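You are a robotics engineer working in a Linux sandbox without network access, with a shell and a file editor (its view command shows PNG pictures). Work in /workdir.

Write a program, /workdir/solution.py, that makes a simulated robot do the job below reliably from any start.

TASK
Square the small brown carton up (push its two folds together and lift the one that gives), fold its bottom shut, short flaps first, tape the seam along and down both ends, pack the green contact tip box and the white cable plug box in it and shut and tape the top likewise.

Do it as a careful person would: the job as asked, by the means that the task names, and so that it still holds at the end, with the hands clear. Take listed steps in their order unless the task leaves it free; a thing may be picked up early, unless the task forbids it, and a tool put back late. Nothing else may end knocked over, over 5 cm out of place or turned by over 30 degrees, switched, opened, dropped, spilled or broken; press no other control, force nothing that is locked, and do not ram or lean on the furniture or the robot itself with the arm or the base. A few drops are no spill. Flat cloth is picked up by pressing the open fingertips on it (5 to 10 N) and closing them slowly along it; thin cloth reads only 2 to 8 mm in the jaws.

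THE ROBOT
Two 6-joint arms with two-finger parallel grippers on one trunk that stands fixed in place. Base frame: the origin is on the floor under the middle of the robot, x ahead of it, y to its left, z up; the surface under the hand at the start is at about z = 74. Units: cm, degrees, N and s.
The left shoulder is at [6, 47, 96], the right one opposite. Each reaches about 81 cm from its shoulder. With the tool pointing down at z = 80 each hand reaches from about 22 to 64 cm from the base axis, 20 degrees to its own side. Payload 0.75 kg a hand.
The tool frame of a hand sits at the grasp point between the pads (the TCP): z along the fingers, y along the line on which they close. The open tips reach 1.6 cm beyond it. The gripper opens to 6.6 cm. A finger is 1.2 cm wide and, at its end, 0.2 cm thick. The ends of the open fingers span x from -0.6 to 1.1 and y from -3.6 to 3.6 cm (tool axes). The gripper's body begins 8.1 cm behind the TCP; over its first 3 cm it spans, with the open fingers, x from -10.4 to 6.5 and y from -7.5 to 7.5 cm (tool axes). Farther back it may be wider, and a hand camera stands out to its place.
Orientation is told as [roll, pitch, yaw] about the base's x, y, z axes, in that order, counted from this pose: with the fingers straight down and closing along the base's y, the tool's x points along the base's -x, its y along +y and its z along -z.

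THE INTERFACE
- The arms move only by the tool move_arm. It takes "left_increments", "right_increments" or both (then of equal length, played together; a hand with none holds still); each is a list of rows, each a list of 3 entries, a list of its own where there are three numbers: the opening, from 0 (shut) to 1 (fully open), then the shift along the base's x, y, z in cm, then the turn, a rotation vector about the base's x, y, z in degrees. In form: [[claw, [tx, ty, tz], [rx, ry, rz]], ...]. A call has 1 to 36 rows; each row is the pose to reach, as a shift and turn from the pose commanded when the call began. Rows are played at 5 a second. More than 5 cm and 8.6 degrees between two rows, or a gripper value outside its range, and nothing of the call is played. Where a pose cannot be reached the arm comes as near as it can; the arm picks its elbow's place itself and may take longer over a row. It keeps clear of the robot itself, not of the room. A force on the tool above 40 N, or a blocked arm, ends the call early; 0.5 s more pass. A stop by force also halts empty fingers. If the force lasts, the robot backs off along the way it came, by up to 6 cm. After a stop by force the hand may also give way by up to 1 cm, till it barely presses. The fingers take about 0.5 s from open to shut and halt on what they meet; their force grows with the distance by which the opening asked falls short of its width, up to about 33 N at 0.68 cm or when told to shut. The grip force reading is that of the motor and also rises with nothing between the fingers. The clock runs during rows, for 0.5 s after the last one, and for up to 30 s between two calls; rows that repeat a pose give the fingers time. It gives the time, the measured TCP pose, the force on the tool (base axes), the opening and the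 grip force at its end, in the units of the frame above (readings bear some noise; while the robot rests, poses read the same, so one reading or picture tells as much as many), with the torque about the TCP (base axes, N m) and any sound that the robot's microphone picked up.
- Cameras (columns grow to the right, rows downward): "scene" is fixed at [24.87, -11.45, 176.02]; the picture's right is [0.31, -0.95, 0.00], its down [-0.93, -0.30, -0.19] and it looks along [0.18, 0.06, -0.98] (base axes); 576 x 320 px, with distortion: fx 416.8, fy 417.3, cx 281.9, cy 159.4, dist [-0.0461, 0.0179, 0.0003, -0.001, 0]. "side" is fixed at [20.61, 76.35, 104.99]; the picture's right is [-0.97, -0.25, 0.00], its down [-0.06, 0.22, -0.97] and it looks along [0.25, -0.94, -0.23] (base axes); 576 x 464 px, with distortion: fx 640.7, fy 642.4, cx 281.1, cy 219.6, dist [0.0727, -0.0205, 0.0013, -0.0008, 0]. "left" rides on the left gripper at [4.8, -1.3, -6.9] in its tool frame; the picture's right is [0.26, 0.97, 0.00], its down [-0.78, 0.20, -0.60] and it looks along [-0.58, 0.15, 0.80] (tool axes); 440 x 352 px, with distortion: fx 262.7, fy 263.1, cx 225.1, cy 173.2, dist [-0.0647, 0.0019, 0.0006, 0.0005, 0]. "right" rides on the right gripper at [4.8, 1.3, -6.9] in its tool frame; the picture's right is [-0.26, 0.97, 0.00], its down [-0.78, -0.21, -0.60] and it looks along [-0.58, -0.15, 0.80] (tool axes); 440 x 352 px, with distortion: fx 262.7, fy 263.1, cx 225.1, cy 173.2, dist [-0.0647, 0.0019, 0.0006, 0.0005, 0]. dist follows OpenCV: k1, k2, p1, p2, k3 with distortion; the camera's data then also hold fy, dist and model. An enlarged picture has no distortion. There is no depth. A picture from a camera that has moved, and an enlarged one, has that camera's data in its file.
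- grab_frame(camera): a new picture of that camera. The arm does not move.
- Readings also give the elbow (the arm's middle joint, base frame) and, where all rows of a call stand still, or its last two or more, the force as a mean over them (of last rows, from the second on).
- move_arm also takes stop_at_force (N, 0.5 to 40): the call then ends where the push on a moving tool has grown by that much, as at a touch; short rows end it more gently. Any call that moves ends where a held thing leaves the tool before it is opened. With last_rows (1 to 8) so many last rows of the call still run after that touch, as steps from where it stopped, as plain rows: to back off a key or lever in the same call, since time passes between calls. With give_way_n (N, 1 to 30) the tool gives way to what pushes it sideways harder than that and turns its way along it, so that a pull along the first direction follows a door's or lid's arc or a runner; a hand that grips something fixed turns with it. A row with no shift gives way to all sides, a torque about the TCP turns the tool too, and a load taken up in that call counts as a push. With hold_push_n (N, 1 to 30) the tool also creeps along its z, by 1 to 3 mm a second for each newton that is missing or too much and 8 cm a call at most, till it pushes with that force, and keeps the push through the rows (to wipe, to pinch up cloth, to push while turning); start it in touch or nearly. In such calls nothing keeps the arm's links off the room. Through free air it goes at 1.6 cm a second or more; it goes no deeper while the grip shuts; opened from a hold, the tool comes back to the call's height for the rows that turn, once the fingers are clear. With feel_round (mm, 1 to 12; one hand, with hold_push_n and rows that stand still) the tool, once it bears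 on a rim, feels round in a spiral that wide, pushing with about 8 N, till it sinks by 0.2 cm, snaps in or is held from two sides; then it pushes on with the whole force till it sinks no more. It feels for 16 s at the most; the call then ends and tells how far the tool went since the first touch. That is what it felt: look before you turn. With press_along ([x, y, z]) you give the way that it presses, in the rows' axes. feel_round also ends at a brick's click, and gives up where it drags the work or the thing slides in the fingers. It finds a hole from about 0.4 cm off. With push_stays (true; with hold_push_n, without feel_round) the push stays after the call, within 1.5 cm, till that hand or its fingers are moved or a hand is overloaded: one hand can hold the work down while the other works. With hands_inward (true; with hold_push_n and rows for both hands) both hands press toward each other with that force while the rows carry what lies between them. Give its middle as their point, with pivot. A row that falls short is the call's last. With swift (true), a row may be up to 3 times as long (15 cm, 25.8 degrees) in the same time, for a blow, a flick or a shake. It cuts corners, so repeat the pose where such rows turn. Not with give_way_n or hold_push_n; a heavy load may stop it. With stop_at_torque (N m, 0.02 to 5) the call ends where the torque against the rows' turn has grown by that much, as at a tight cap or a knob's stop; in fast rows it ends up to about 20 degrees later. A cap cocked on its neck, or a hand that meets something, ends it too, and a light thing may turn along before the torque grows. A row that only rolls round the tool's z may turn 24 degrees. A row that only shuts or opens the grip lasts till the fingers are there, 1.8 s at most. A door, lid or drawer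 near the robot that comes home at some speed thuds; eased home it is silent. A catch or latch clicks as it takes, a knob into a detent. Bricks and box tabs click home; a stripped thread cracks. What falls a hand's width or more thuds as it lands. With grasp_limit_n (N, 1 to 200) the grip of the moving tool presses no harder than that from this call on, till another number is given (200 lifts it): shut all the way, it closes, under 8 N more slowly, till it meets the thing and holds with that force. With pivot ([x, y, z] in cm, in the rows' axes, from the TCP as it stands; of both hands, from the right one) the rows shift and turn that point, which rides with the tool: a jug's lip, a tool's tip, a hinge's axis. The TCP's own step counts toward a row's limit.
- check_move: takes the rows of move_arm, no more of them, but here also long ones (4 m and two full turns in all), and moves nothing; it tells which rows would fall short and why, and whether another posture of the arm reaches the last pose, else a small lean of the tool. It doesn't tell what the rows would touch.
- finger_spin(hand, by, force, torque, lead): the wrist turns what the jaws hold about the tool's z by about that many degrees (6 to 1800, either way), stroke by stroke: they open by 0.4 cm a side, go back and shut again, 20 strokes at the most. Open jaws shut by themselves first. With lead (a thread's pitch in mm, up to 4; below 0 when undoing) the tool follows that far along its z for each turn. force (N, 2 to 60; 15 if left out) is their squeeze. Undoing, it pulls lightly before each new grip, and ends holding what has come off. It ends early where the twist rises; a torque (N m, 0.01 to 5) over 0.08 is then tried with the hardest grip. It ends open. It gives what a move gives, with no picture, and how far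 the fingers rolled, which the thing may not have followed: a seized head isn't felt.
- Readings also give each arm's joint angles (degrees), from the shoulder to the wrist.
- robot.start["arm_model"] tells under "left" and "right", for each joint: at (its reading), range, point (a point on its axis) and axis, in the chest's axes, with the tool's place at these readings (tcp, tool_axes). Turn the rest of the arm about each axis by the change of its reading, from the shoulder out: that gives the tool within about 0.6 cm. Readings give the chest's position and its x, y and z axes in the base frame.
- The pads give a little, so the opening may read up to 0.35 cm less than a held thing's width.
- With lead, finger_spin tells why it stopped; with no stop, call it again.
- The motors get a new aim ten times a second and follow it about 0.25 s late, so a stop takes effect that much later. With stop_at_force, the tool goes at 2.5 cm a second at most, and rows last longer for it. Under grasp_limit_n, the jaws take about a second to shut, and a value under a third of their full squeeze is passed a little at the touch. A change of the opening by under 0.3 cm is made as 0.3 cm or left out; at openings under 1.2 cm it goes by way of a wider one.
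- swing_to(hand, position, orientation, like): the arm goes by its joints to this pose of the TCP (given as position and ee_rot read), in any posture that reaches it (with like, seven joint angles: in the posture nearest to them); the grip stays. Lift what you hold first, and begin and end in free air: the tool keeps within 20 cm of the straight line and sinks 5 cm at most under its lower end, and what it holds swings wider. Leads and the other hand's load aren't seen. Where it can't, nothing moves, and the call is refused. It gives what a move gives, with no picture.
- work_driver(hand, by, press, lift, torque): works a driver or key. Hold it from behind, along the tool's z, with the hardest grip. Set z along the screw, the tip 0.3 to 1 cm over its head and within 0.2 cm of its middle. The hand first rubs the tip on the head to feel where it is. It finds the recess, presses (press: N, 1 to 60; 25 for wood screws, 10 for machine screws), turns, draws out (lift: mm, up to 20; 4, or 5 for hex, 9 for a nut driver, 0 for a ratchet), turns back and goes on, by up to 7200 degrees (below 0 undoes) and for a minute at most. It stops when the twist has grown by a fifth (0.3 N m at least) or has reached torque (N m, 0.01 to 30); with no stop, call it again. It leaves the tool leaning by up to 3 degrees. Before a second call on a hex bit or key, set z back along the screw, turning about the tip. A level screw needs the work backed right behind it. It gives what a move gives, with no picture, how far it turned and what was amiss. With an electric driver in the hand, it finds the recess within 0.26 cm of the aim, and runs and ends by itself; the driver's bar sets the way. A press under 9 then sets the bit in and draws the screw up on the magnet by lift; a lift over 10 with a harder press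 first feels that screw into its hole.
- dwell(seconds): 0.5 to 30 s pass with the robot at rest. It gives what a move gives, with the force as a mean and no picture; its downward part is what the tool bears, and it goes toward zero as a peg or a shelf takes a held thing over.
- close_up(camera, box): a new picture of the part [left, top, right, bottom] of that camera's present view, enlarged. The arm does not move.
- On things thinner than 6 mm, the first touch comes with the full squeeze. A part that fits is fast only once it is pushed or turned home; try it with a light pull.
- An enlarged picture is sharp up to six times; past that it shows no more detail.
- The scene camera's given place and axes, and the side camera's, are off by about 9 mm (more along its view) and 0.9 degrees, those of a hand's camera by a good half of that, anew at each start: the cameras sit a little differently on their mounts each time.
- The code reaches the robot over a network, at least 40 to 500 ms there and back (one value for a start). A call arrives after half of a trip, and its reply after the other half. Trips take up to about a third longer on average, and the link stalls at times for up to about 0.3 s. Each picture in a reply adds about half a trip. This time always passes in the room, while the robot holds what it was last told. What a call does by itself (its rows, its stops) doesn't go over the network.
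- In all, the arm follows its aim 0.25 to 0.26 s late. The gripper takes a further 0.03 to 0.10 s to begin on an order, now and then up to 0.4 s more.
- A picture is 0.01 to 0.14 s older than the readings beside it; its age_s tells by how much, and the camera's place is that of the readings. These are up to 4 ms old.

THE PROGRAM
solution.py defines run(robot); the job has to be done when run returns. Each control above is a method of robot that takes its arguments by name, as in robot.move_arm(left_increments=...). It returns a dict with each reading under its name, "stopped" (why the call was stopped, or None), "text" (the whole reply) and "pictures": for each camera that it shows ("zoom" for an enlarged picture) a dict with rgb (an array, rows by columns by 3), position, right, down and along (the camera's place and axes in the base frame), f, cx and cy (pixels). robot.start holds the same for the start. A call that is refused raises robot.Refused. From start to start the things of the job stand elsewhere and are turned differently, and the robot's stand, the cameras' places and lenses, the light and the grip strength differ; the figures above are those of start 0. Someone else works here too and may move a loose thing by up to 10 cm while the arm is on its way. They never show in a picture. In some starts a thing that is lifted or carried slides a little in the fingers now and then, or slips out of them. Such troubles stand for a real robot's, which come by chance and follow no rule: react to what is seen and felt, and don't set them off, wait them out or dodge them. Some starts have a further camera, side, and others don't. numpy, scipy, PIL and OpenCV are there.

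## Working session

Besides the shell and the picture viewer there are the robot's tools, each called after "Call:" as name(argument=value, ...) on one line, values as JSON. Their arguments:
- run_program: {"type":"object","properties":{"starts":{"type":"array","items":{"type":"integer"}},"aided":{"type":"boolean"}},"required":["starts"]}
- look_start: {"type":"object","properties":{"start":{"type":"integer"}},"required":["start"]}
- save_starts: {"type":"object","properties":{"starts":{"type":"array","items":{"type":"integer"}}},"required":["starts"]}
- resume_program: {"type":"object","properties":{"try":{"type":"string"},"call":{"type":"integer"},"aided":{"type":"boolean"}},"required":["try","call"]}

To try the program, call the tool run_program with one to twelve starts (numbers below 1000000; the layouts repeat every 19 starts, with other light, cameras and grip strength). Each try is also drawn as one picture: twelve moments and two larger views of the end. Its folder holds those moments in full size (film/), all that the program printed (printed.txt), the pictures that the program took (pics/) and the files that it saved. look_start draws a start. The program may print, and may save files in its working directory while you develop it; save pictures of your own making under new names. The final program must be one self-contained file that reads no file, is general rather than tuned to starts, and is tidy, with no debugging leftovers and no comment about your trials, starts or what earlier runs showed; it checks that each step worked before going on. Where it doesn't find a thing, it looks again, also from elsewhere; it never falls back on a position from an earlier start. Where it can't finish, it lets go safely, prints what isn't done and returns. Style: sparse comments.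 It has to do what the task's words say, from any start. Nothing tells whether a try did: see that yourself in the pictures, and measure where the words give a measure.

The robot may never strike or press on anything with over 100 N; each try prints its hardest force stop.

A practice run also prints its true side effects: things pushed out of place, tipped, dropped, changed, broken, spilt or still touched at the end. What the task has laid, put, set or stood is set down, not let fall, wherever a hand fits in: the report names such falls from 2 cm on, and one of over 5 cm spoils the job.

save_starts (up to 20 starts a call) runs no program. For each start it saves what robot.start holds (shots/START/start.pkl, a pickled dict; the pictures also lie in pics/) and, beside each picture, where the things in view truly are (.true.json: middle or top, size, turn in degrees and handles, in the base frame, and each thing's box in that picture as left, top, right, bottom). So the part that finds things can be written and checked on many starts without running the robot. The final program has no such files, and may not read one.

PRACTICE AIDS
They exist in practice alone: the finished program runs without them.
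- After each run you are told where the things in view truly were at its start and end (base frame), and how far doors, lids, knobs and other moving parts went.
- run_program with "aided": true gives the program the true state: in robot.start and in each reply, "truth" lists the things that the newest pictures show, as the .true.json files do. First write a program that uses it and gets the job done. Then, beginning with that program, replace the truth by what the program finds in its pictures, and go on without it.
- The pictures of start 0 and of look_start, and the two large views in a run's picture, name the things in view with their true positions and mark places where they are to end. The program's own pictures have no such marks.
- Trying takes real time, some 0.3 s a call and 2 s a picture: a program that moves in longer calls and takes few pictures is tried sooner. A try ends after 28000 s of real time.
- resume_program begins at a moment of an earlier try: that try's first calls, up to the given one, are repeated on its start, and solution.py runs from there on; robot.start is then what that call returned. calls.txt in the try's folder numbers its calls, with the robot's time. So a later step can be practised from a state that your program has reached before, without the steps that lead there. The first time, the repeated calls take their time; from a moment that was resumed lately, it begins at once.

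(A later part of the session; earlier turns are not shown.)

```bash
cd /workdir && cat src/e_flaps.py src/g_pack.py
```

```text
    def tip_over(self):
        """Pinch the upper bottom flap and with it turn the carton bottom up, onto the work place."""
        hand = self.right

        def path(turn, slant):
            yaw, poses = self.places[FLAT][2], []
            start, end = on_table(self.places[FLAT], 8.85), on_table(self.work_place, 18)
            for done in np.linspace(0, 1, 13):
                tilt, over = min(135 * done, 90), max(done - 0.25, 0) / 0.75
                M = rot(Z, yaw + 90 + (self.work_place[2] - yaw + turn) * over) @ rot(Y, tilt)
                middle = start + (end - start) * vec(over, over, min(tilt / 30, 1))
                poses.append(Pose(middle + M @ vec(-12.2, 0, 8.7), M @ aim(slant, 90, -90)))
            before = Pose(backed(poses[0], 5.4 / cos(slant)).p + 1.5 * Z, aim(yaw + 90 + slant, 72, -90), OPEN)
            return [before, *poses, shifted(poses[-1], -4.6 * Z)]

        self.rest(self.left)
        *carry, down = self.pinch(hand, lambda: (path(turn, slant) for turn in (-180, 0) for slant in (25, 15, 35, 45)))
        hand.take(FLAT, 1.1, 10 * Z)
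        self.places[UPTURNED], self.floor = vec(*self.work_place, *UNFOLDED), 104
        self.arms.move({hand: carry})
        probe(f"carried {hand.width}", True)
        self.arms.move({hand: [down] * 2}, 0.8)
        hand.free()
        self.unpinch(hand, 4)

    def into_opening(self, carton):
        """Colours seen from overhead between the upright flaps, and the area of a pixel on the carton's floor."""
        place = self.places[carton]
        view = self.eyes.place(self.eyes.shoot_round(carton.at(place)))
        opening = block((-11, 11), (-7.5, 7.5), (UPTURNED.size[2] + 8.5 * (carton is UPTURNED),)) @ rot(Z, place[2]).T
        return view.colours, view.fill([opening + on_table(place)]), view.scale(on_table(place, 4)) ** -2

    def stands_open(self, carton):
        """Whether the carton is found standing so, with the shade of its inside to be seen from overhead."""
        if carton in self.places and self.carton is not carton:
            with suppress(Trouble):
                self.rest(self.left, self.right)
                self.look(carton)
                colours, opening, _ = self.into_opening(carton)
                log("  open", np.median(colours.light[opening]))
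                if np.median(colours.light[opening]) < 170:
                    self.carton = carton
        return self.carton is carton

    def stand_up(self):
        if not self.stands_open(UPTURNED):
            self.square_up()
            self.tip_over()
        if not self.stands_open(UPTURNED):
            raise Trouble("the carton does not stand bottom up")

    # ------------------------------------------------------------ folding the flaps

    def on_rim(self, along, across, up):
        """A point told from the middle of the carton's opening: to the right, away and up."""
        place = self.places[self.carton]
        return on_table(place, self.carton.size[2] + up) + rot(Z, place[2]) @ vec(along + across * sin(place[3]), across, 0)

    def toward(self, azimuth, lean, roll=0):
        return aim(self.places[self.carton][2] + azimuth, lean, roll)

    def pinch(self, hand, plan):
        """Take a flap between the fingers; plan() gives paths from before it. Returns the rest of the one chosen."""
        before, grip, *rest = self.approach(self.carton, lambda: {hand: hand.choose(plan())})[hand]
        self.arms.move({hand: [before, grip]}, 1.5)
        self.arms.settle(hand)
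        if np.linalg.norm(hand.at.p - grip.p) > 1.5 or not 0.1 < self.arms.grip(hand, 0) < 0.6:
            raise Trouble("the fingers missed the flap")
        probe(f"pinched {hand.width}", True)
        hand.busy = True
        return rest

    def unpinch(self, hand, opening):
        self.arms.grip(hand, opening)
        self.arms.move({hand: backed(hand.goal, 6.5)})
        hand.free()

    def is_at(self, target):
        return (np.abs(self.places[self.carton][:3] - target) < vec(1.2, 1.5, 3)).all()

    def bring(self, hand, target):
        """Slide the carton to a place by the flap that the hand holds."""
        for _ in range(3):
            self.look(self.carton)
            if self.is_at(target):
                return
            self.arms.move({hand: [self.carried(self.carton, hand.goal, target)] * 2}, 1.2, 3)
            self.places[self.carton][:3] = target

    def twist_short_flap(self):
        """Paths that grip the left short flap from above and twist it inward."""
        yaw, skew = self.places[self.carton][2:4]
        for lean in (25, 35, 15):
            turns = [rot(Z, yaw - skew * (1 - angle / 60)) @ rot(Y, angle) for angle in (0, 25, 40, 55)]
            poses = [Pose(self.on_rim(-12.15, 0, 0) + turn @ vec(0, 1.5, 6.8), turn @ aim(90, lean)) for turn in turns]
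            yield [backed(poses[0], 6.5, OPEN)] + poses

    def brace(self):
        """An open sleeve shears at any push, unless a short flap leans in between the long ones."""
        twists = self.pinch(self.right, self.twist_short_flap)
        self.arms.move({self.right: twists + twists[-1:]}, turn=4)
        probe("twisted", True)
        self.folded, self.places[self.carton][LEFT] = BRACED, 24
        self.arms.move({self.right: twists[::-1]}, turn=4)
        self.unpinch(self.right, 3)
        probe("braced", True)

    def at_short_flap(self, hand, angle, radius, across, swing, off=0.0):
        """Shut fingertips on the short flap at the hand's own end; leaning so, the gripper passes the long flaps' ends."""
        R = self.toward(90 + 90 * hand.side - swing, 48)
        along, up = 12.15 - radius * sin(angle) + (0.2 + off) * cos(angle), radius * cos(angle) + (0.2 + off) * sin(angle)
        corner = vec(np.interp(angle, (30, 50), (-0.6, 1.1)), 0, TIP)
        return Pose(self.on_rim(hand.side * along, across, up) - R @ corner, R, 0)

    def short_stroke(self, hand, first, last):
        def path(swing):
            stroke = [self.at_short_flap(hand, angle, radius, np.interp(angle, (40, 90), (first, last)), swing)
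                      for angle, radius in SHORT_STROKE]
            before = self.at_short_flap(hand, 0, 5.5, first, swing, 2.5)
            return [shifted(before, 6 * Z), before, *stroke, stroke[-1], backed(stroke[-1], 9), shifted(before, 6 * Z)]

        return hand.choose(map(path, (12, 20, 5)))

    def crease_short_flap(self, hand, path):
        """Bend it as far in as it goes; it springs back to a little above level."""
        self.arms.move({hand: path[1]})
        self.arms.settle(hand, within=0.4)
        self.arms.move({hand: path[2:-2]}, 1.2)
        probe(F(), True)
        reached = hand.at.p[2] < hand.goal.p[2] + 2.5
        self.arms.move({hand: path[-2:]})
        probe(F(), True)
        if not reached:
            raise Trouble("a short flap does not fold")
        self.places[self.carton][LEFT if hand is self.left else RIGHT] = 62

    def crease_left_flap(self):
        left, right = self.left, self.right
        paths = self.approach(self.carton, lambda: {
            left: self.short_stroke(left, -2.5, -2.5),
            right: right.choose([self.at_short_flap(right, 0, up, -2.5, swing, off) for up, off in ((11, 4), (1, 2.5), (1, 0))]
                                for swing in (12, 20, 30))})
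        self.arms.move({right: paths[right][1:]}, 1.5)
        self.crease_short_flap(left, paths[left])
        self.folded = LEFT_IN
        self.arms.move({right: paths[right][1::-1]})
        self.find(self.carton)

    def about_crease(self, side, pose, angle):
        """A pose turned inward about the crease of the far (1) or near (-1) long flap."""
        crease, turn = self.on_rim(0, 8.65 * side, 0), rot(heading(self.places[self.carton][2]), side * angle)
        return Pose(crease + turn @ (pose.p - crease), turn @ pose.R)

    def pinch_long_flap(self, side, angle, target):
        """The left hand takes a long flap at about this angle, in a way that lets it twist it and slide the carton."""
        def paths():
            for lean in (75, 85):
                grip = Pose(self.on_rim(-9.5, 8.65 * side, 6), self.toward(0, lean))
                twists = [self.about_crease(side, grip, bent) for bent in (angle, 40, 80, 40)]
                moved = [self.carried(self.carton, pose, target) for pose in twists]
                yield [backed(twists[0], 6.5, OPEN), *([twists[0], *moved] if side > 0 else [*twists, *moved[:1:-1]])]

        self.pinch(self.left, paths)

    def twist(self, side, grip, *angles):
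        self.arms.move({self.left: [shifted(self.about_crease(side, grip, angle), -Z) for angle in angles]}, turn=4)
        probe("twisted", True)

    def over_short_flaps(self, along, up):
        """Tilted so, the open right hand has a fingertip on the left short flap and a finger's back on the right one."""
        R = rot(heading(self.places[self.carton][2] + 90), 31) @ self.toward(90, 20)
        return Pose(self.on_rim(along, 1.2, up) - R @ vec(0.25, 3.5 * np.sign(R[2, 1]), TIP), R, OPEN)

    def onto_long_flap(self, side):
        """The right fingertips come down on a long flap so squarely that they also hold the carton in place."""
        across = heading(self.places[self.carton][2] + 90)
        return self.right.choose([by_tip(self.on_rim(6, 3.5 * side, up), rot(across, tilt) @ self.toward(90, lean), 0)
                                  for up in (11, 5, 0.3)] for tilt, lean in ((15, 0), (15, 8), (25, 8), (35, 8)))

    def check_level(self, hand):
        if abs(hand.at.p[2] - hand.goal.p[2]) > 1.5:
            raise Trouble("a long flap does not lie level under the fingers")

    def take_over(self, side, grip, path):
        """The right hand takes a long flap from the left one, so flat that pressing it does not shove the carton."""
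        right = self.right
        self.twist(side, grip, 55, 72, 72)
        self.folded = max(self.folded, FAR_IN)
        self.places[self.carton][[FAR if side > 0 else NEAR, LEFT, RIGHT]] = 90
        self.arms.move({right: path[:2]})
        for up in (3, 2.2, 1.6):
            self.arms.press({right: shifted(path[2], up * Z)}, {right: (-3 * Z, TIP * Z)}, 1.0)
            probe("taken" + F(), True)
            if right.at.p[2] > right.goal.p[2] + 0.1:
                break
        right.busy = True
        self.unpinch(self.left, 1.8)
        self.arms.bear_down(right, path[2], 19)
        probe("pressed" + F(), True)
        self.check_level(right)

    def trap_short_flaps(self, grip, onward):
        """The far flap only passes over the short ones while both are held level."""
        right = self.right
        path = self.short_stroke(right, 6, 3.5)
        self.arms.travel({right: path}, self.floor)
        self.crease_short_flap(right, path)
        clear, *down = (self.over_short_flaps(*step) for step in ((-6.2, 13), (-6.2, 5), (-5.8, 2), (-5.5, -1.2)))
        self.arms.travel({right: [clear, *down, clear, *onward]}, self.floor)
        self.arms.move({right: down[0]})
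        self.arms.move({right: down[1:]}, 1.2)
        probe("both" + F(), True)
        self.twist(1, grip, 25, 45, 45)
        self.arms.move({right: [down[1], clear, onward[0]]}, 1.8)

    def crease_long_flaps(self):
        """Bend the far flap in, then the near one while the right hand holds the carton down by the far one."""
        left, right = self.left, self.right
        bent = 40 * (self.folded == FAR_IN)
        self.pinch_long_flap(1, bent, self.work_place)
        self.bring(left, self.work_place)
        grip, onto = self.about_crease(1, left.goal, -bent), self.onto_long_flap(1)
        if self.folded == FAR_IN:
            self.arms.travel({right: onto}, self.floor)
        else:
            self.trap_short_flaps(grip, onto)
        self.take_over(1, grip, onto)

        self.pinch_long_flap(-1, 0, self.tape_place)
        grip = left.goal
        self.twist(-1, grip, 25, 40, 60, 80, 80, 60)
        self.folded, self.places[self.carton][[FAR, NEAR]] = NEAR_IN, 40
        self.arms.move({right: [shifted(onto[2], 1.6 * Z), *onto[1::-1]], left: self.about_crease(-1, grip, 40)}, 1.5)
        right.free()
        self.rest(right)

    def fold_long_flaps(self):
        """The right hand takes the near flap over; the left folds the far one and ends up holding both."""
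        left, right = self.left, self.right
        onto = self.onto_long_flap(-1)
        self.arms.travel({right: onto}, self.floor)
        self.take_over(-1, self.about_crease(-1, left.goal, -40), onto)
        path = self.approach(self.carton, lambda: {left: left.choose(
            [by_corner(self.on_rim(-3, across - OPEN / 2, up), self.toward(0, lean), OPEN) for across, up in LONG_STROKE]
            for lean in (45, 35, 52))})[left]
        self.arms.move({left: path[1:]}, 1.0, push={left: (-2 * Z, TIP * Z)})
        self.arms.bear_down(left, path[-1], 16)
        probe("down" + F(), True)
        left.busy = True
        self.arms.move({right: onto[1::-1]})
        right.free()
        probe("shut" + F(), True)
        self.places[self.carton][FAR] = 90
        self.check_level(left)

    def shut_flaps(self):
        """Fold all four flaps, going on from where they have been got to. The left hand stays on them."""
        self.places[self.carton][[FAR, NEAR]] = 40 * (self.folded >= vec(FAR_IN, NEAR_IN))
        self.look(self.carton)
        if self.folded == SLACK:
            self.brace()
        if self.folded == BRACED:
            self.crease_left_flap()
        if self.folded < NEAR_IN:
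            self.crease_long_flaps()
        else:
            self.pinch_long_flap(-1, 40, self.tape_place)
        self.bring(self.left, self.tape_place)
        self.fold_long_flaps()

    # ------------------------------------------------------------ packing

    def at_end_wall(self, hand, place, height, roll=None, back=0.0):
        """Fingertips on the hand's own end wall: spread and square to it they hold, shut and aslant they are a pivot."""
        inward = -hand.side * heading(place[2])
        if roll is None:
            R = rot(inward, -45 * (hand is self.right)) @ aim(bearing(inward), 55)
        else:
            R = rot(inward, roll) @ aim(bearing(inward), 90 - 8 * cos(roll))
        contact = on_table(place, height) - (12.35 + back + 0.6 * abs(R[:, 0] @ inward)) * inward
        return Pose(contact - TIP * R[:, 2], R, 0 if roll is None else 6)

    def clamp(self, driver, way):
        """Take the carton between the hands along way(), a list of places, heights and rolls of the driving hand."""
        hands = (self.left, self.right)

        def poses(step, back=0.0, up=0.0):
            place, height, roll = step
            return {hand: self.at_end_wall(hand, place, height + up, roll if hand is driver else None, back) for hand in hands}

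        def paths():
            steps = [poses(way()[0], 4, 3), *map(poses, way()), poses(way()[-1], 3, 3)]
            return {hand: [step[hand] for step in steps] for hand in hands}

        self.approach(self.carton, paths)
        self.arms.move(poses(way()[0], 1.8))
        self.arms.settle(*hands)
        self.places[self.carton][:2] -= 0.7 * driver.side * heading(self.places[self.carton][2])[:2]
        steps = way()
        self.arms.move({driver: poses(steps[0])[driver]}, 0.8)
        for part in [steps[:1] * 2] + [steps[i:i + 4] for i in range(1, len(steps), 4)]:
            push = {hand: (-13 * hand.side * heading(part[-1][0][2]), TIP * Z) for hand in hands}
            self.arms.move({hand: [poses(step)[hand] for step in part] for hand in hands}, 1.2, 5, push)
            cshow(f"clamp {part[-1][2]:.0f}")
        self.arms.move({hand: [poses(steps[-1], *away)[hand] for away in ((0.5, 0), (3, 0), (3, 3))] for hand in hands}, 1.0)
        self.places[self.carton][:3] = steps[-1][0]

    def turn_upright(self):
        def slide():
            start = self.places[UPTURNED][:3]
            return [(start + (self.pack_place - start) * done, 13.5, 0) for done in np.linspace(0, 1, 9)]

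        def roll():
            start = self.places[UPTURNED][:3]
            return [(start + (self.pack_place - start) * done,
                     np.interp(done, (0, 0.1, 0.2, 0.7, 0.95, 1), (11.15, 14, 16, 16, 10, 7.3)), 180 - sense * 180 * done)
                    for done in np.linspace(0, 1, 21)]

        if not self.stands_open(UPRIGHT):
            self.look(UPTURNED)
            if not self.is_at(self.pack_place):
                self.clamp(self.left, slide)
            sense = np.sign(self.right.q[4])
            self.places[UPRIGHT] = vec(*self.pack_place, *UNFOLDED)
            self.clamp(self.right, roll)
        if not self.stands_open(UPRIGHT):
            raise Trouble("the carton does not stand open side up")
        self.floor, self.folded = 96, BRACED

    def pack_box(self, box, tilt):
        """The gripper only just fits the opening, so it is tilted to set a box down at one side."""
        hand = self.left

        def path():
            R = rot(heading(self.places[UPRIGHT][2]), tilt) @ self.toward(0, self.box_lean)
            down = Pose(self.on_rim(0.5, 9.2 * sin(tilt), 0), R)
            down = shifted(down, (TABLE + 2 * BOARD - hand.lowest(down)) * Z)
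            aside = np.sign(tilt) * heading(self.places[UPRIGHT][2] + 90)
            return {hand: [Pose(self.on_rim(-2.5, 0, 10.5 + box.size[2]), self.toward(0, self.box_lean + 5))] + [
                shifted(down, up * Z + off * aside) for up, off in ((11, 0.5), (6, 0.5), (4, -0.3), (1.5, -0.3), (0, 0))]}

        self.pick_box(box, (20, 12, 26))
        *entry, down = self.approach(UPRIGHT, path)[hand]
        try:
            self.arms.move({hand: entry[1]})
            self.arms.settle(hand)
            probe("entry" + F(), True)
            self.arms.move({hand: entry[2:4]}, 1.2)
            probe("entry" + F(), True)
            self.arms.press({hand: down}, {hand: (-3 * Z, TIP * Z)}, 0.8)
            probe("down" + F(), True, 'left')
            if hand.at.p[2] > down.p[2] + 1.5:
                raise Trouble(f"the {box.name} does not go down into the carton")
            hand.free()
            self.arms.grip(hand, OPEN)
        finally:
            self.arms.move({hand: [pose for pose in entry[:0:-1] if pose.p[2] > hand.at.p[2]] + entry[:1]}, 1.5)
        probe("out" + F(), True, 'left')
        log(things(self.arms.robot.truth).get(box.name))
        self.rest(hand)

    def is_packed(self, box):
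        self.look(UPRIGHT)
        colours, opening, pixel = self.into_opening(UPRIGHT)
        pale = colours.warmth < 0.55 * np.median(colours.warmth[opening])
        shows = colours.green if box is GREEN_BOX else pale & (colours.light > 50) & ~closed(colours.green, 25)
        log("  inside", box.name, blobs(shows & opening, 5)[0].sum() * pixel if blobs(shows & opening, 5) else 0)
        return any(part.sum() * pixel > 12 for part in blobs(shows & opening, 5))

    def pack(self):
        for box, tilt in ((GREEN_BOX, 22), (WHITE_BOX, -18)):
            if not self.is_packed(box):
                self.pack_box(box, tilt)
        if not all(map(self.is_packed, BOXES)):
            raise Trouble("a box is not to be seen in the carton")
```

```bash
cd /workdir && cat src/dev_head.py dev/b.py /tmp/extra.py dev/d.py; ls; ls runs 2>/dev/null | tail -5
```

```text
# ---- dev
import json, pickle, base64, time, traceback, zlib
np.set_printoptions(precision=2, suppress=True, linewidth=200)
CAP=1250
MOCK=globals().get('MOCK',False)
def print(*a): pass
def log(*a):
    open('log.txt','a').write(' '.join(f'{x:.2f}' if isinstance(x,(float,np.floating)) else str(x) for x in a)+'\n')
class Spy:
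    "counts calls, logs odd replies"
    def __init__(s,robot,n=0): s.r=robot; s.n=n; s.cap=n+CAP; s.start=robot.start; s.Refused=robot.Refused; s.truth=robot.start.get('truth'); s.last={}
    def __getattr__(s,name):
        if name.startswith('__'): raise AttributeError(name)
        def f(**kw):
            try: r=getattr(s.r,name)(**kw)
            except s.r.Refused as e:
                log('  refused',name,str(e)[:200]); s.n+=1; raise
            s.n+=1
            if s.n>s.cap: raise RuntimeError('too many calls')
            if r.get('truth'): s.truth=r['truth']
            if name in('move_arm','swing_to','dwell'):
                s.last=r
                extra=[l for l in r['text'].split('\n') if l and not l.startswith(('clock','left_','right_','chest','left joints','right joints','stops so far'))]
                if extra and not MOCK: log('  >>',s.n,' | '.join(extra)[:200])
            return r
        return f
def things(t):
    if isinstance(t,dict): t=t.get('things',t)
    return {x['name'].replace('small brown carton','c').replace(' bottom flap','B').replace(' top flap','T').replace(' wall','W').replace('c ','').strip():x for x in t or []}
def tell(t,skip=('bus bar','shirt','cloth','leaflet','box','gun','rag','towel','inside')):
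    T=things(t); W=[T[n]['now'] if n!='backW' else 180-T[n]['now'] for n in ('leftW','rightW','backW') if n in T]
    return (f'W{W[0]:.1f} ' if W else '')+' '.join(f"{n}:{x['now']:.0f}" if 'now' in x else f"{n}:{x.get('centre',x.get('top'))} y{x.get('yaw')} t{x.get('tilt')}" for n,x in sorted(T.items()) if not any(k in n for k in skip) and abs(x.get('now',2))>1.5 and n[-1]!='W')
JOB=None
def errs(h): return f"{h.name[0]}{h.at.p-h.goal.p}"
def probe(tag,pic=False,cam='scene'):
    r=JOB.arms.robot
    if pic: r.grab_frame(camera=cam)
    log('  ',r.n,tag,errs(JOB.left),errs(JOB.right),tell(r.truth) if pic else '')
_travel=Arms.travel
def _travel2(self,paths,*a,**k):
    _travel(self,paths,*a,**k)
    for h in paths:
        d=np.abs(h.q-h.motors-h.offsets).max()
        if d>8: log('  !! posture',self.robot.n,h.name,h.q,h.motors)
Arms.travel=_travel2
_cal=Eyes.calibrate
def _cal2(self,shots,places):
    pickle.dump({'shots':[(s[0],{k:v for k,v in s[1].__dict__.items() if k!='colours'},s[2]) for s in shots],'places':list(places.values())},open('cal.pkl','wb'))
    ok=_cal(self,shots,places); log('  cal',ok,len(shots),self.arms.left.offsets,self.arms.right.offsets); return ok
Eyes.calibrate=_cal2
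TN={'flat carton':'c','carton':'c','tape gun':'red tape gun'}
_loc=Eyes.locate
def true_place(thing,truth):
    T=things(truth); t=T.get(TN.get(thing.name,thing.name))
    if not t or 'centre' not in t: return None
    c=vec(*t['centre'])
    if thing is GUN: c=c+rot(Z,t['yaw'])@vec(3.45,1.07,0)
    if isinstance(thing,Carton):
        W=[T[n]['now'] if n!='backW' else 180-T[n]['now'] for n in ('leftW','rightW','backW') if n in T] or [90]
        c=c+8.68*heading(t['yaw']+(W[0] if thing is UPTURNED else -90))
    return vec(c[0],c[1],t['yaw'])
def _loc2(self,thing,guess,views,*a,**k):
    p=_loc(self,thing,guess,views,*a,**k); t=true_place(thing,self.arms.robot.truth); e=''
    if t is not None and p is not None: e=np.r_[p[:2]-t[:2],wrap(p[2]-t[2],180)].round(1)
    if not MOCK and (isinstance(thing,Carton) or thing is GUN or p is None):
        pickle.dump((thing.name,thing.size[2],guess,[{k:v for k,v in w.__dict__.items() if k!='colours'} for w in views],self.arms.robot.truth),open(f'loc_{self.arms.robot.n}.pkl','wb'))
    log('  see',self.arms.robot.n,thing.name[:5],len(views),p.round(1) if p is not None else f'None near {guess.round()}',e); return p
Eyes.locate=_loc2
NAMED={n:v for n,v in globals().items() if isinstance(v,Thing)}|{f'EDGE{i}':g for i,g in enumerate(GUNS_ON_EDGE)}
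class _P(pickle.Pickler):
    def persistent_id(s,o):
        if isinstance(o,Thing): return ('T',next(n for n,v in NAMED.items() if v is o),None)
        if isinstance(o,Pose): return ('P',pickle.dumps(tuple(o)),None)
class _U(pickle.Unpickler):
    def persistent_load(s,i): return NAMED[i[1]] if i[0]=='T' else Pose(*pickle.loads(i[1]))
def dump(job):
    import io
    o=job.eyes.overhead[1]; o={k:(v[:1,:1] if k=='rgb' else v) for k,v in o.__dict__.items() if k!='colours'}
    d={k:v for k,v in job.__dict__.items() if k not in('arms','eyes','left','right')}
    f=io.BytesIO(); _P(f).dump(([h.__dict__ for h in (job.left,job.right)],(job.eyes.corrections,job.eyes.calibrated),o,d,job.arms.robot.n,job.arms.rips,[b.size for b in BOXES])); return zlib.compress(f.getvalue())
def undump(b):
    import io
    return _U(io.BytesIO(zlib.decompress(b))).load()
def restore(robot,b):
    hs,cor,o,d,n,rips,sizes=undump(b); job=Job.__new__(Job); job.gun=GUN; job.__dict__.update(d); job.gun_slant=(0,65,0)
    for bx,s in zip(BOXES,sorted(sizes,key=lambda s:s[0])): bx.__init__(bx.name,bx.colour,*s)
    A=job.arms=Arms.__new__(Arms); A.robot=Spy(robot,n); A.rips=rips
    for x in hs:
        h=Hand.__new__(Hand); h.__dict__.update(x); setattr(A,h.name,h); setattr(job,h.name,h)
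    E=job.eyes=Eyes.__new__(Eyes); E.arms=A; E.corrections,E.calibrated=cor; v=View.__new__(View); v.__dict__.update(o); E.overhead=('scene',v,None); return job
def mark(name):
    JOB.arms.robot.dwell(seconds=0.5)
    open(f'state_{name}.bin','wb').write(dump(JOB)); log('MARK',name,JOB.arms.robot.n)
def pick(robot):
    S=robot.start
    if 'arm_model' in S and S.get('clock',0)==0: return next((p for p in PLANS if not p[1]),PLANS[0])
    def far(p):
        hs,_,o,*_=undump(base64.b64decode(p[1]))
        if 'left_joint angles' in S: return sum(np.abs(np.delete(S[h['name']+'_joint angles'],2)-h['motors']).sum() for h in hs)
        c=vec(*next(iter(S['pictures'].values()))['position']); return min(np.linalg.norm(c-o['position']),*(np.linalg.norm(c-h['reading'][0]) for h in hs))
    return min((p for p in PLANS if p[1]),key=far)
def run(robot):
    global JOB,STATE
    STEPS,STATE=pick(robot)
    JOB=restore(robot,base64.b64decode(STATE)) if STATE else Job(Spy(robot))
    try:
        for i,s in enumerate(STEPS):
            eval(s if "(" in s else f"attempt({s})",globals(),{n:getattr(JOB,n) for n in dir(JOB)})
            mark(''.join(c for c in s if c.isalnum() or c=='_')+('T' if JOB.carton is UPRIGHT and s not in('pack','turn_upright') else ''))
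            if s=='survey': log('  lay',JOB.edge,JOB.flat_place,JOB.work_place,JOB.pack_place)
    except Exception as e: log('FAILED',traceback.format_exc()[-500:] if not isinstance(e,Trouble) else str(e)+' @ '+'>'.join(f.name for f in traceback.extract_tb(e.__traceback__)[2:]))
if MOCK:
    def _sq(self):
        if self.places[FLAT][3]<80: self.break_open(); self.bend_over()
    Job.square_up=_sq
    def _cb(self):
        for b in BOXES*2: self.places[b]=self.parking(b)[0]
        for i,b in ((6,GREEN_BOX),(7,WHITE_BOX)): w=self.arms.robot.r.world; w[i]=(b.at(self.places[b])[0],w[i][1])
    Job.mock_clear=_cb
    def _sg(self,v): self.gun_hold=held(11,0,0); return True
    _fg=Job.find_gun
    Job.find_gun=lambda self: self.rest(self.right) if GUN in self.places else _fg(self)
    Job.see_hold=_sg
    Job.tape_shows=lambda self,*a:np.array([True])
    Job.check_level=lambda self,*a:None
    def _so(self,c):
        if c in self.places: self.carton=c; self.rest(self.left,self.right)
        return self.carton is c
    Job.stands_open=_so
    _PK=set(); _pb=Job.pack_box
    def _pb2(self,b,t): _pb(self,b,t); _PK.add(b)
    Job.pack_box=_pb2; Job.is_packed=lambda self,b: b in _PK
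    _call=Arms.call
    def _call2(self,c,**k): self.rips+=1; return _call(self,c,**k)
    Arms.call=_call2
    _gl=Job.glance
    Job.glance=lambda self,thing,*h: _gl(self,thing,*h) if thing in BOXES and not STATE else True
    _se=Job.search; Job.search_sleeve=lambda self: self.places[FLAT]
    Job.search=lambda self,thing: self.places[thing] if thing in self.places and (STATE or thing is not FLAT and thing not in BOXES) else _se(self,thing)
def F():
    r=JOB.arms.robot.last or JOB.arms.robot.start; return f" F l{vec(*r['left_ft_force']).round()} r{vec(*r['right_ft_force']).round()}"
def rec(tag=''):
    r=JOB.arms.robot.last
    for h in (JOB.left,JOB.right):
        q=h.solve(h.command,h.motors)
        if q is not None: open('dq.txt','a').write(json.dumps([h.name,str(tag),(q-h.motors).tolist(),h.motors.tolist(),list(r[h.name+'_ft_force']),list(r[h.name+'_moment']),h.lag.tolist()])+'\n')
def gshow(tag,cam='scene'):
    r=JOB.arms.robot; h=JOB.right; F_=F(); r.grab_frame(camera=cam); T=things(r.truth); g=T.get('red tape gun')
    if MOCK or not g or 'centre' not in g: log('  ',r.n,tag,errs(h),F_); return
    C=vec(*g['centre']); H=vec(*g['handles'][0]); G=h.at.R@GUN_HOLD.R.T; d=vec(9.35,1.65,0.1)
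    def f(x):
        M=Rotation.from_rotvec(x).as_matrix()@G; e=[*((M@d-(C-H))/0.06),(np.degrees(np.arccos(M[2,2]))-g['tilt'])/0.4,*(G.T@x/vec(.02,.2,.2))]
        e.append(np.hypot(M[0,0],M[1,0])*wrap(bearing(M[:,0])-g['yaw'])/0.4); return e
    x=least_squares(f,np.zeros(3)).x; M=Rotation.from_rotvec(x).as_matrix()@G; P=H+M@vec(23.15,-3.3,0)
    c=true_place(JOB.carton,r.truth) if 'c' in T else JOB.places[JOB.carton]
    if JOB.carton is UPRIGHT: pass
    yaw=c[2]+180*round((JOB.places[JOB.carton][2]-c[2])/180)
    log('  ',r.n,tag,'roller',((P-on_table(c,JOB.carton.size[2]))@rot(Z,yaw)).round(1),'dev',(G.T@np.degrees(x)).round(),'e',(h.at.p-h.goal.p).round(1),'w',h.width,'c',c.round(1))
def cshow(tag):
    r=JOB.arms.robot; f=F(); r.grab_frame(camera='scene'); T=things(r.truth); c=T.get('c',{})
    log('  ',r.n,tag,errs(JOB.left),errs(JOB.right),f,c.get('centre'),c.get('yaw'),c.get('tilt'))
#!/usr/bin/env python3
"""b.py 'steps' | 'steps@run:mark' ...  ('...' in steps = the rest of the job); -m also dry-runs"""
import sys,base64,glob,os,subprocess
os.chdir('/workdir')

exec(open('dev/order.py').read())
args=[a for a in sys.argv[1:] if a!='-m']
head=''.join(open(f).read() for f in sorted(glob.glob('src/[a-z]_*.py'))+['src/dev_head.py']+glob.glob('/tmp/extra.py'))
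def expand(steps,mark):
    o=[]; i=NAMES.index(mark)+1 if mark else 0
    for s in steps.split():
        if s=='...': o+=ALL[i:]
        elif s.startswith('..'): j=NAMES.index(s[2:])+1; o+=ALL[i:j]; i=j
        else: o.append(s)
    return o
plans=[]
for a in args:
    steps,_,at=a.partition('@'); state=None; st=0; mark=None
    if at:
        run,mark=at.split(':'); d=glob.glob('runs/'+run.replace('/','_start'))[0]; state=base64.b64encode(open(f'{d}/state_{mark}.bin','rb').read())
        print('resume',d[5:],[l for l in open(d+'/log.txt') if l.startswith('MARK '+mark+' ')][-1].split()[2]); st=int(d.split('start')[1])
    plans.append((expand(steps,mark if mark in NAMES else None),state,st))
if '-m' in sys.argv:
    for p in plans:
        open('solution.py','w').write(head+f'PLANS = {[p[:2]]}\n')
        out=subprocess.run(['python3','dev/mock.py',str(p[2]%19)],capture_output=True,text=True); L=[l[:220] for l in (out.stdout+out.stderr).splitlines() if l and not l.startswith(('  ','MARK'))]
        print('\n'.join(L[:3]+L[3:][-6:]))
open('solution.py','w').write(head+f'PLANS = {[p[:2] for p in plans]}\n'); subprocess.run(['python3','-m','py_compile','solution.py'])
def drop(k):
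    J=JOB; h=J.right
    try:
        J.take_gun()
        rng=np.random.default_rng(k+int(J.places[FLAT][0]*100))
        for _ in range(20):
            back=heading(-48+rng.uniform(-30,30)); across=np.cross(back,Z)
            tilt,lean,up=[(rng.uniform(15,25),rng.uniform(-10,10),3),(0,rng.uniform(-45,-30),0),(rng.uniform(-5,8),rng.uniform(-40,20),6)][k]
            gun=rot(back,tilt)@rot(across,lean)@np.column_stack([-Z,back,across])
            pose=Pose(vec(J.work_place[0]+11+6*(k==0),-63,74+up+(14.5 if k==1 else 21)),gun@J.gun_hold.R)
            if h.plan([pose])[0]>4: break
        J.arms.travel({h:shifted(pose,7*Z)},79); J.arms.move({h:pose}); h.free(); J.arms.grip(h,OPEN); J.arms.move({h:backed(h.goal,9)})
        log('DROPPED',k)
        J.return_gun()
    except Trouble as e:
        log('FAILED',k,e,'>'.join(f.name for f in traceback.extract_tb(e.__traceback__)[1:])); J.let_go()
#!/usr/bin/env python3
import sys,re,glob
for d in sorted(glob.glob(f'/workdir/runs/{sys.argv[1]}_*'),key=lambda d:int(d.split('start')[1])):
    out=d.split('start')[1]+':'; last=None
    for l in open(d+'/log.txt'):
        t=None
        if 'DROPPED' in l: t='\n   D'+l.split()[1]
        elif l.startswith('  gun lies'):
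            m=re.match(r"\s*gun lies (\d) (None|\[.*?\]) (.*)",l); p=m[2] if m[2]=='None' else ','.join(str(round(float(x))) for x in m[2][1:-1].split())
            tt=re.search(r"'tilt': (\d+)",l); t=f"{m[1]}({p}{' t'+tt[1] if tt else ''})"
        elif 'RETRY' in l: t='R:'+('reach' if 'cannot reach' in l else 'stay' if 'not stay' in l else l[8:40])+'@'+l.strip().split(' ')[-1].split('>')[1 if '>' in l else 0][:6]
        elif 'FAILED' in l: t='FAIL '+l[7:45]
        elif ' laid ' in l: t='laid'
        elif 'stopped' in l: t='STOP'+l.split(':')[1][:25]
        if t and (t!=last) and out[-150:].count(t)<1: out+=' '+t
        last=t or last
    print(out[:int(sys.argv[2]) if len(sys.argv)>2 else 700])
__pycache__
dev
m1.png
m2.png
pics
runs
shots
solution.py
src
start0
098_start16
098_start17
098_start3
098_start7
098_start9
```

```bash
cd /workdir && grep -n -A22 "DROPPED 0" runs/098_start9/log.txt | cut -c1-330; ls runs/098_start9/pics | sed -n 1,200p | tr '\n' ' '; cat dev/pics.py; cat dev/vloc.py
```

```text
22:DROPPED 0
23-  see 71 tape  3 None near [ 78. -63.   4.] 
24-  see 71 tape  3 None near [ 79. -66.  20.] 
25-  see 71 tape  3 [  55.9  -72.2 -127. ] [-8. -6. 23.]
26-  see 71 tape  3 None near [  60.  -60. -100.] 
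27-  see 71 tape  3 None near [  76.  -60. -156.] 
28-  gun lies 3 None {'name': 'red tape gun', 'centre': [63.9, -66.2, 76.9], 'size': [30.7, 12.5, 5.8], 'yaw': 30.0, 'tilt': 1, 'foot_top_z': [73.9, 79.9], 'handles': [[56.6, -72.3, 77.0]]}
29-  see 74 tape  2 None near [ 69. -63.  20.] 
30-  see 74 tape  2 None near [ 71. -66.  36.] 
31-  see 74 tape  2 None near [ 69. -64.  44.] 
32-  see 74 tape  2 None near [ 51. -64. -36.] 
33-  see 74 tape  2 None near [  67.  -61. -140.] 
34-  gun lies 2 None None
35-  see 77 tape  2 None near [ 69. -61.  28.] 
36-  see 77 tape  2 None near [ 70. -63.  52.] 
37-  see 77 tape  2 None near [ 70. -63.  44.] 
38-  see 77 tape  2 None near [ 53. -61. -36.] 
39-  see 77 tape  2 None near [  63.  -59. -116.] 
40-  gun lies 2 None None
41-  see 80 tape  2 None near [ 65. -64.  28.] 
42-  see 80 tape  2 None near [ 66. -65.  52.] 
43-  see 80 tape  2 [ 65.4 -64.7  49.6] 
44-  see 80 tape  2 None near [ 52. -65. -36.] 
000_left.json 000_left.png 000_right.json 000_right.png 000_scene.json 000_scene.png 000_side.json 000_side.png 005_scene.json 005_scene.png 006_zoom.json 006_zoom.png 007_scene.json 007_scene.png 008_zoom.json 008_zoom.png 009_scene.json 009_scene.png 010_zoom.json 010_zoom.png 011_zoom.json 011_zoom.png 012_zoom.json 012_zoom.png 013_zoom.json 013_zoom.png 016_left.json 016_left.png 019_left.json 019_left.png 021_left.json 021_left.png 024_left.json 024_left.png 026_left.json 026_left.png 030_left.json 030_left.png 035_right.json 035_right.png 038_right.json 038_right.png 041_right.json 041_right.png 044_right.json 044_right.png 047_right.json 047_right.png 050_right.json 050_right.png 057_scene.json 057_scene.png 058_zoom.json 058_zoom.png 060_scene.json 060_scene.png 063_scene.json 063_scene.png 064_zoom.json 064_zoom.png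 068_right.json 068_right.png 074_right.json 074_right.png 078_scene.json 078_scene.png 088_scene.json 088_scene.png 089_zoom.json 089_zoom.png 091_right.json 091_right.png 093_right.json 093_right.png 094_zoom.json 094_zoom.png 097_right.json 097_right.png 098_zoom.json 098_zoom.png 100_right.json 100_right.png 101_zoom.json 101_zoom.png 104_right.json 104_right.png 112_scene.json 112_scene.png 113_zoom.json 113_zoom.png 115_right.json 115_right.png 117_right.json 117_right.png 118_zoom.json 118_zoom.png 121_right.json 121_right.png 122_zoom.json 122_zoom.png 124_right.json 124_right.png 125_zoom.json 125_zoom.png 128_right.json 128_right.png 133_scene.json 133_scene.png 141_scene.json 141_scene.png 143_right.json 143_right.png 144_zoom.json 144_zoom.png 146_right.json 146_right.png 148_scene.json 148_scene.png 150_right.json 150_right.png 151_zoom.json 151_zoom.png 153_right.json 153_right.png 155_right.json 155_right.png 160_scene.json 160_scene.png 162_right.json 162_right.png 163_zoom.json 163_zoom.png 165_right.json 165_right.png 167_right.json 167_right.png 172_scene.json 172_scene.png 173_zoom.json 173_zoom.png 175_right.json 175_right.png 177_right.json 177_right.png 178_zoom.json 178_zoom.png 180_right.json 180_right.png 182_right.json 182_right.png 187_scene.json 187_scene.png 188_zoom.json 188_zoom.png 190_right.json 190_right.png 192_right.json 192_right.png 197_scene.json 197_scene.png 198_zoom.json 198_zoom.png 200_right.json 200_right.png 202_right.json 202_right.png 207_scene.json 207_scene.png 208_zoom.json 208_zoom.png 210_right.json 210_right.png 218_scene.json 218_scene.png 219_zoom.json 219_zoom.png 221_right.json 221_right.png 224_scene.json 224_scene.png 225_zoom.json 225_zoom.png 227_right.json 227_right.png 230_scene.json 230_scene.png 231_zoom.json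 231_zoom.png 233_right.json 233_right.png 236_scene.json 236_scene.png 237_zoom.json 237_zoom.png 239_right.json 239_right.png 242_scene.json 242_scene.png 243_zoom.json 243_zoom.png #!/usr/bin/env python3
"""pics.py RUN/s:n ... : montage by call numbers from several tries; C=cols S=scale"""
import sys,glob,os
sys.path.insert(0,'/workdir/dev'); from mont import mont
def pic(run,n):
    d='/workdir/runs/'+run.replace('/','_start')
    calls=[l for l in open(d+'/calls.txt')]
    pics=sorted((f for f in glob.glob(d+'/pics/*.png') if not os.path.basename(f).startswith('000')),key=lambda f:int(os.path.basename(f).split('_')[0]))
    shots=[int(l.split()[0].rstrip(':')) for l in calls if 'grab_frame' in l or 'close_up' in l]
    shots=shots[len(shots)-len(pics):] if len(shots)>len(pics) else shots
    return pics[min(range(len(shots)),key=lambda i:abs(shots[i]-int(n)))]
if __name__=='__main__':
    mont([pic(*a.split(':')) for a in sys.argv[1:]],'/workdir/m1.png',int(os.environ.get('C',3)),float(os.environ.get('S',.7)))
#!/usr/bin/env python3
"""vloc.py RUN/start n ... : redo a locate and draw it"""
import sys,pickle,glob,os
os.chdir('/workdir')
exec(''.join(open(f).read() for f in sorted(glob.glob('src/[a-z]_*.py'))+['src/dev_head.py']))
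def log(*a): print(*a)
def load(run,n):
    name,h,guess,views,truth=pickle.load(open(f"runs/{run.replace('/','_start')}/loc_{n}.pkl",'rb'))
    thing=next(t for t in (UPTURNED,UPRIGHT,GUN,FLAT,GREEN_BOX,WHITE_BOX) if t.name==name and (abs(t.size[2]-h)<.1 or isinstance(t,Box)))
    vs=[]
    for v in views:
        w=View.__new__(View); w.__dict__.update(v); vs.append(w)
    return thing,guess,vs,truth
def draw(view,solids,rays=None,col=(255,0,0),im=None):
    im=view.rgb.copy() if im is None else im
    for c in solids: cv2.polylines(im,[cv2.convexHull(view.project(c).astype(np.int32))],True,col,1)
    if rays is not None:
        for p in view.middle+view.focal*rays[:,:2]: cv2.circle(im,tuple(p.astype(int)),2,(0,255,0),-1)
    return im
if __name__=='__main__':
    ims=[]
    for a in sys.argv[1:]:
        run,n=a.split(':')
        thing,guess,vs,truth=load(run,n)
        guess,spread=thing.expect(guess)
        place,unsure,fit=fit_outlines(lambda x:(vs,[thing.at(x)]),guess,spread,[thing],3)
        print(a,guess.round(1),place.round(1),unsure.round(2),round(fit,2),true_place(thing,truth))
        for v in vs:
            im=draw(v,thing.at(place),v.rim(thing,thing.at(place),1.5)); ims.append(cv2.resize(im,(int(im.shape[1]*420/im.shape[0]),420)))
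    W=max(i.shape[1] for i in ims); ims=[np.pad(i,((0,0),(0,W-i.shape[1]),(0,0))) for i in ims]
    while len(ims)%3: ims.append(ims[0]*0)
    cv2.imwrite('m1.png',np.vstack([np.hstack(ims[i:i+3]) for i in range(0,len(ims),3)])[...,::-1])
```

```bash
cd /workdir && S=.8 C=3 dev/pics.py 098/9:69 098/9:70 098/9:71 098/9:73 098/9:76 098/9:79
```

```text
(no output)
```

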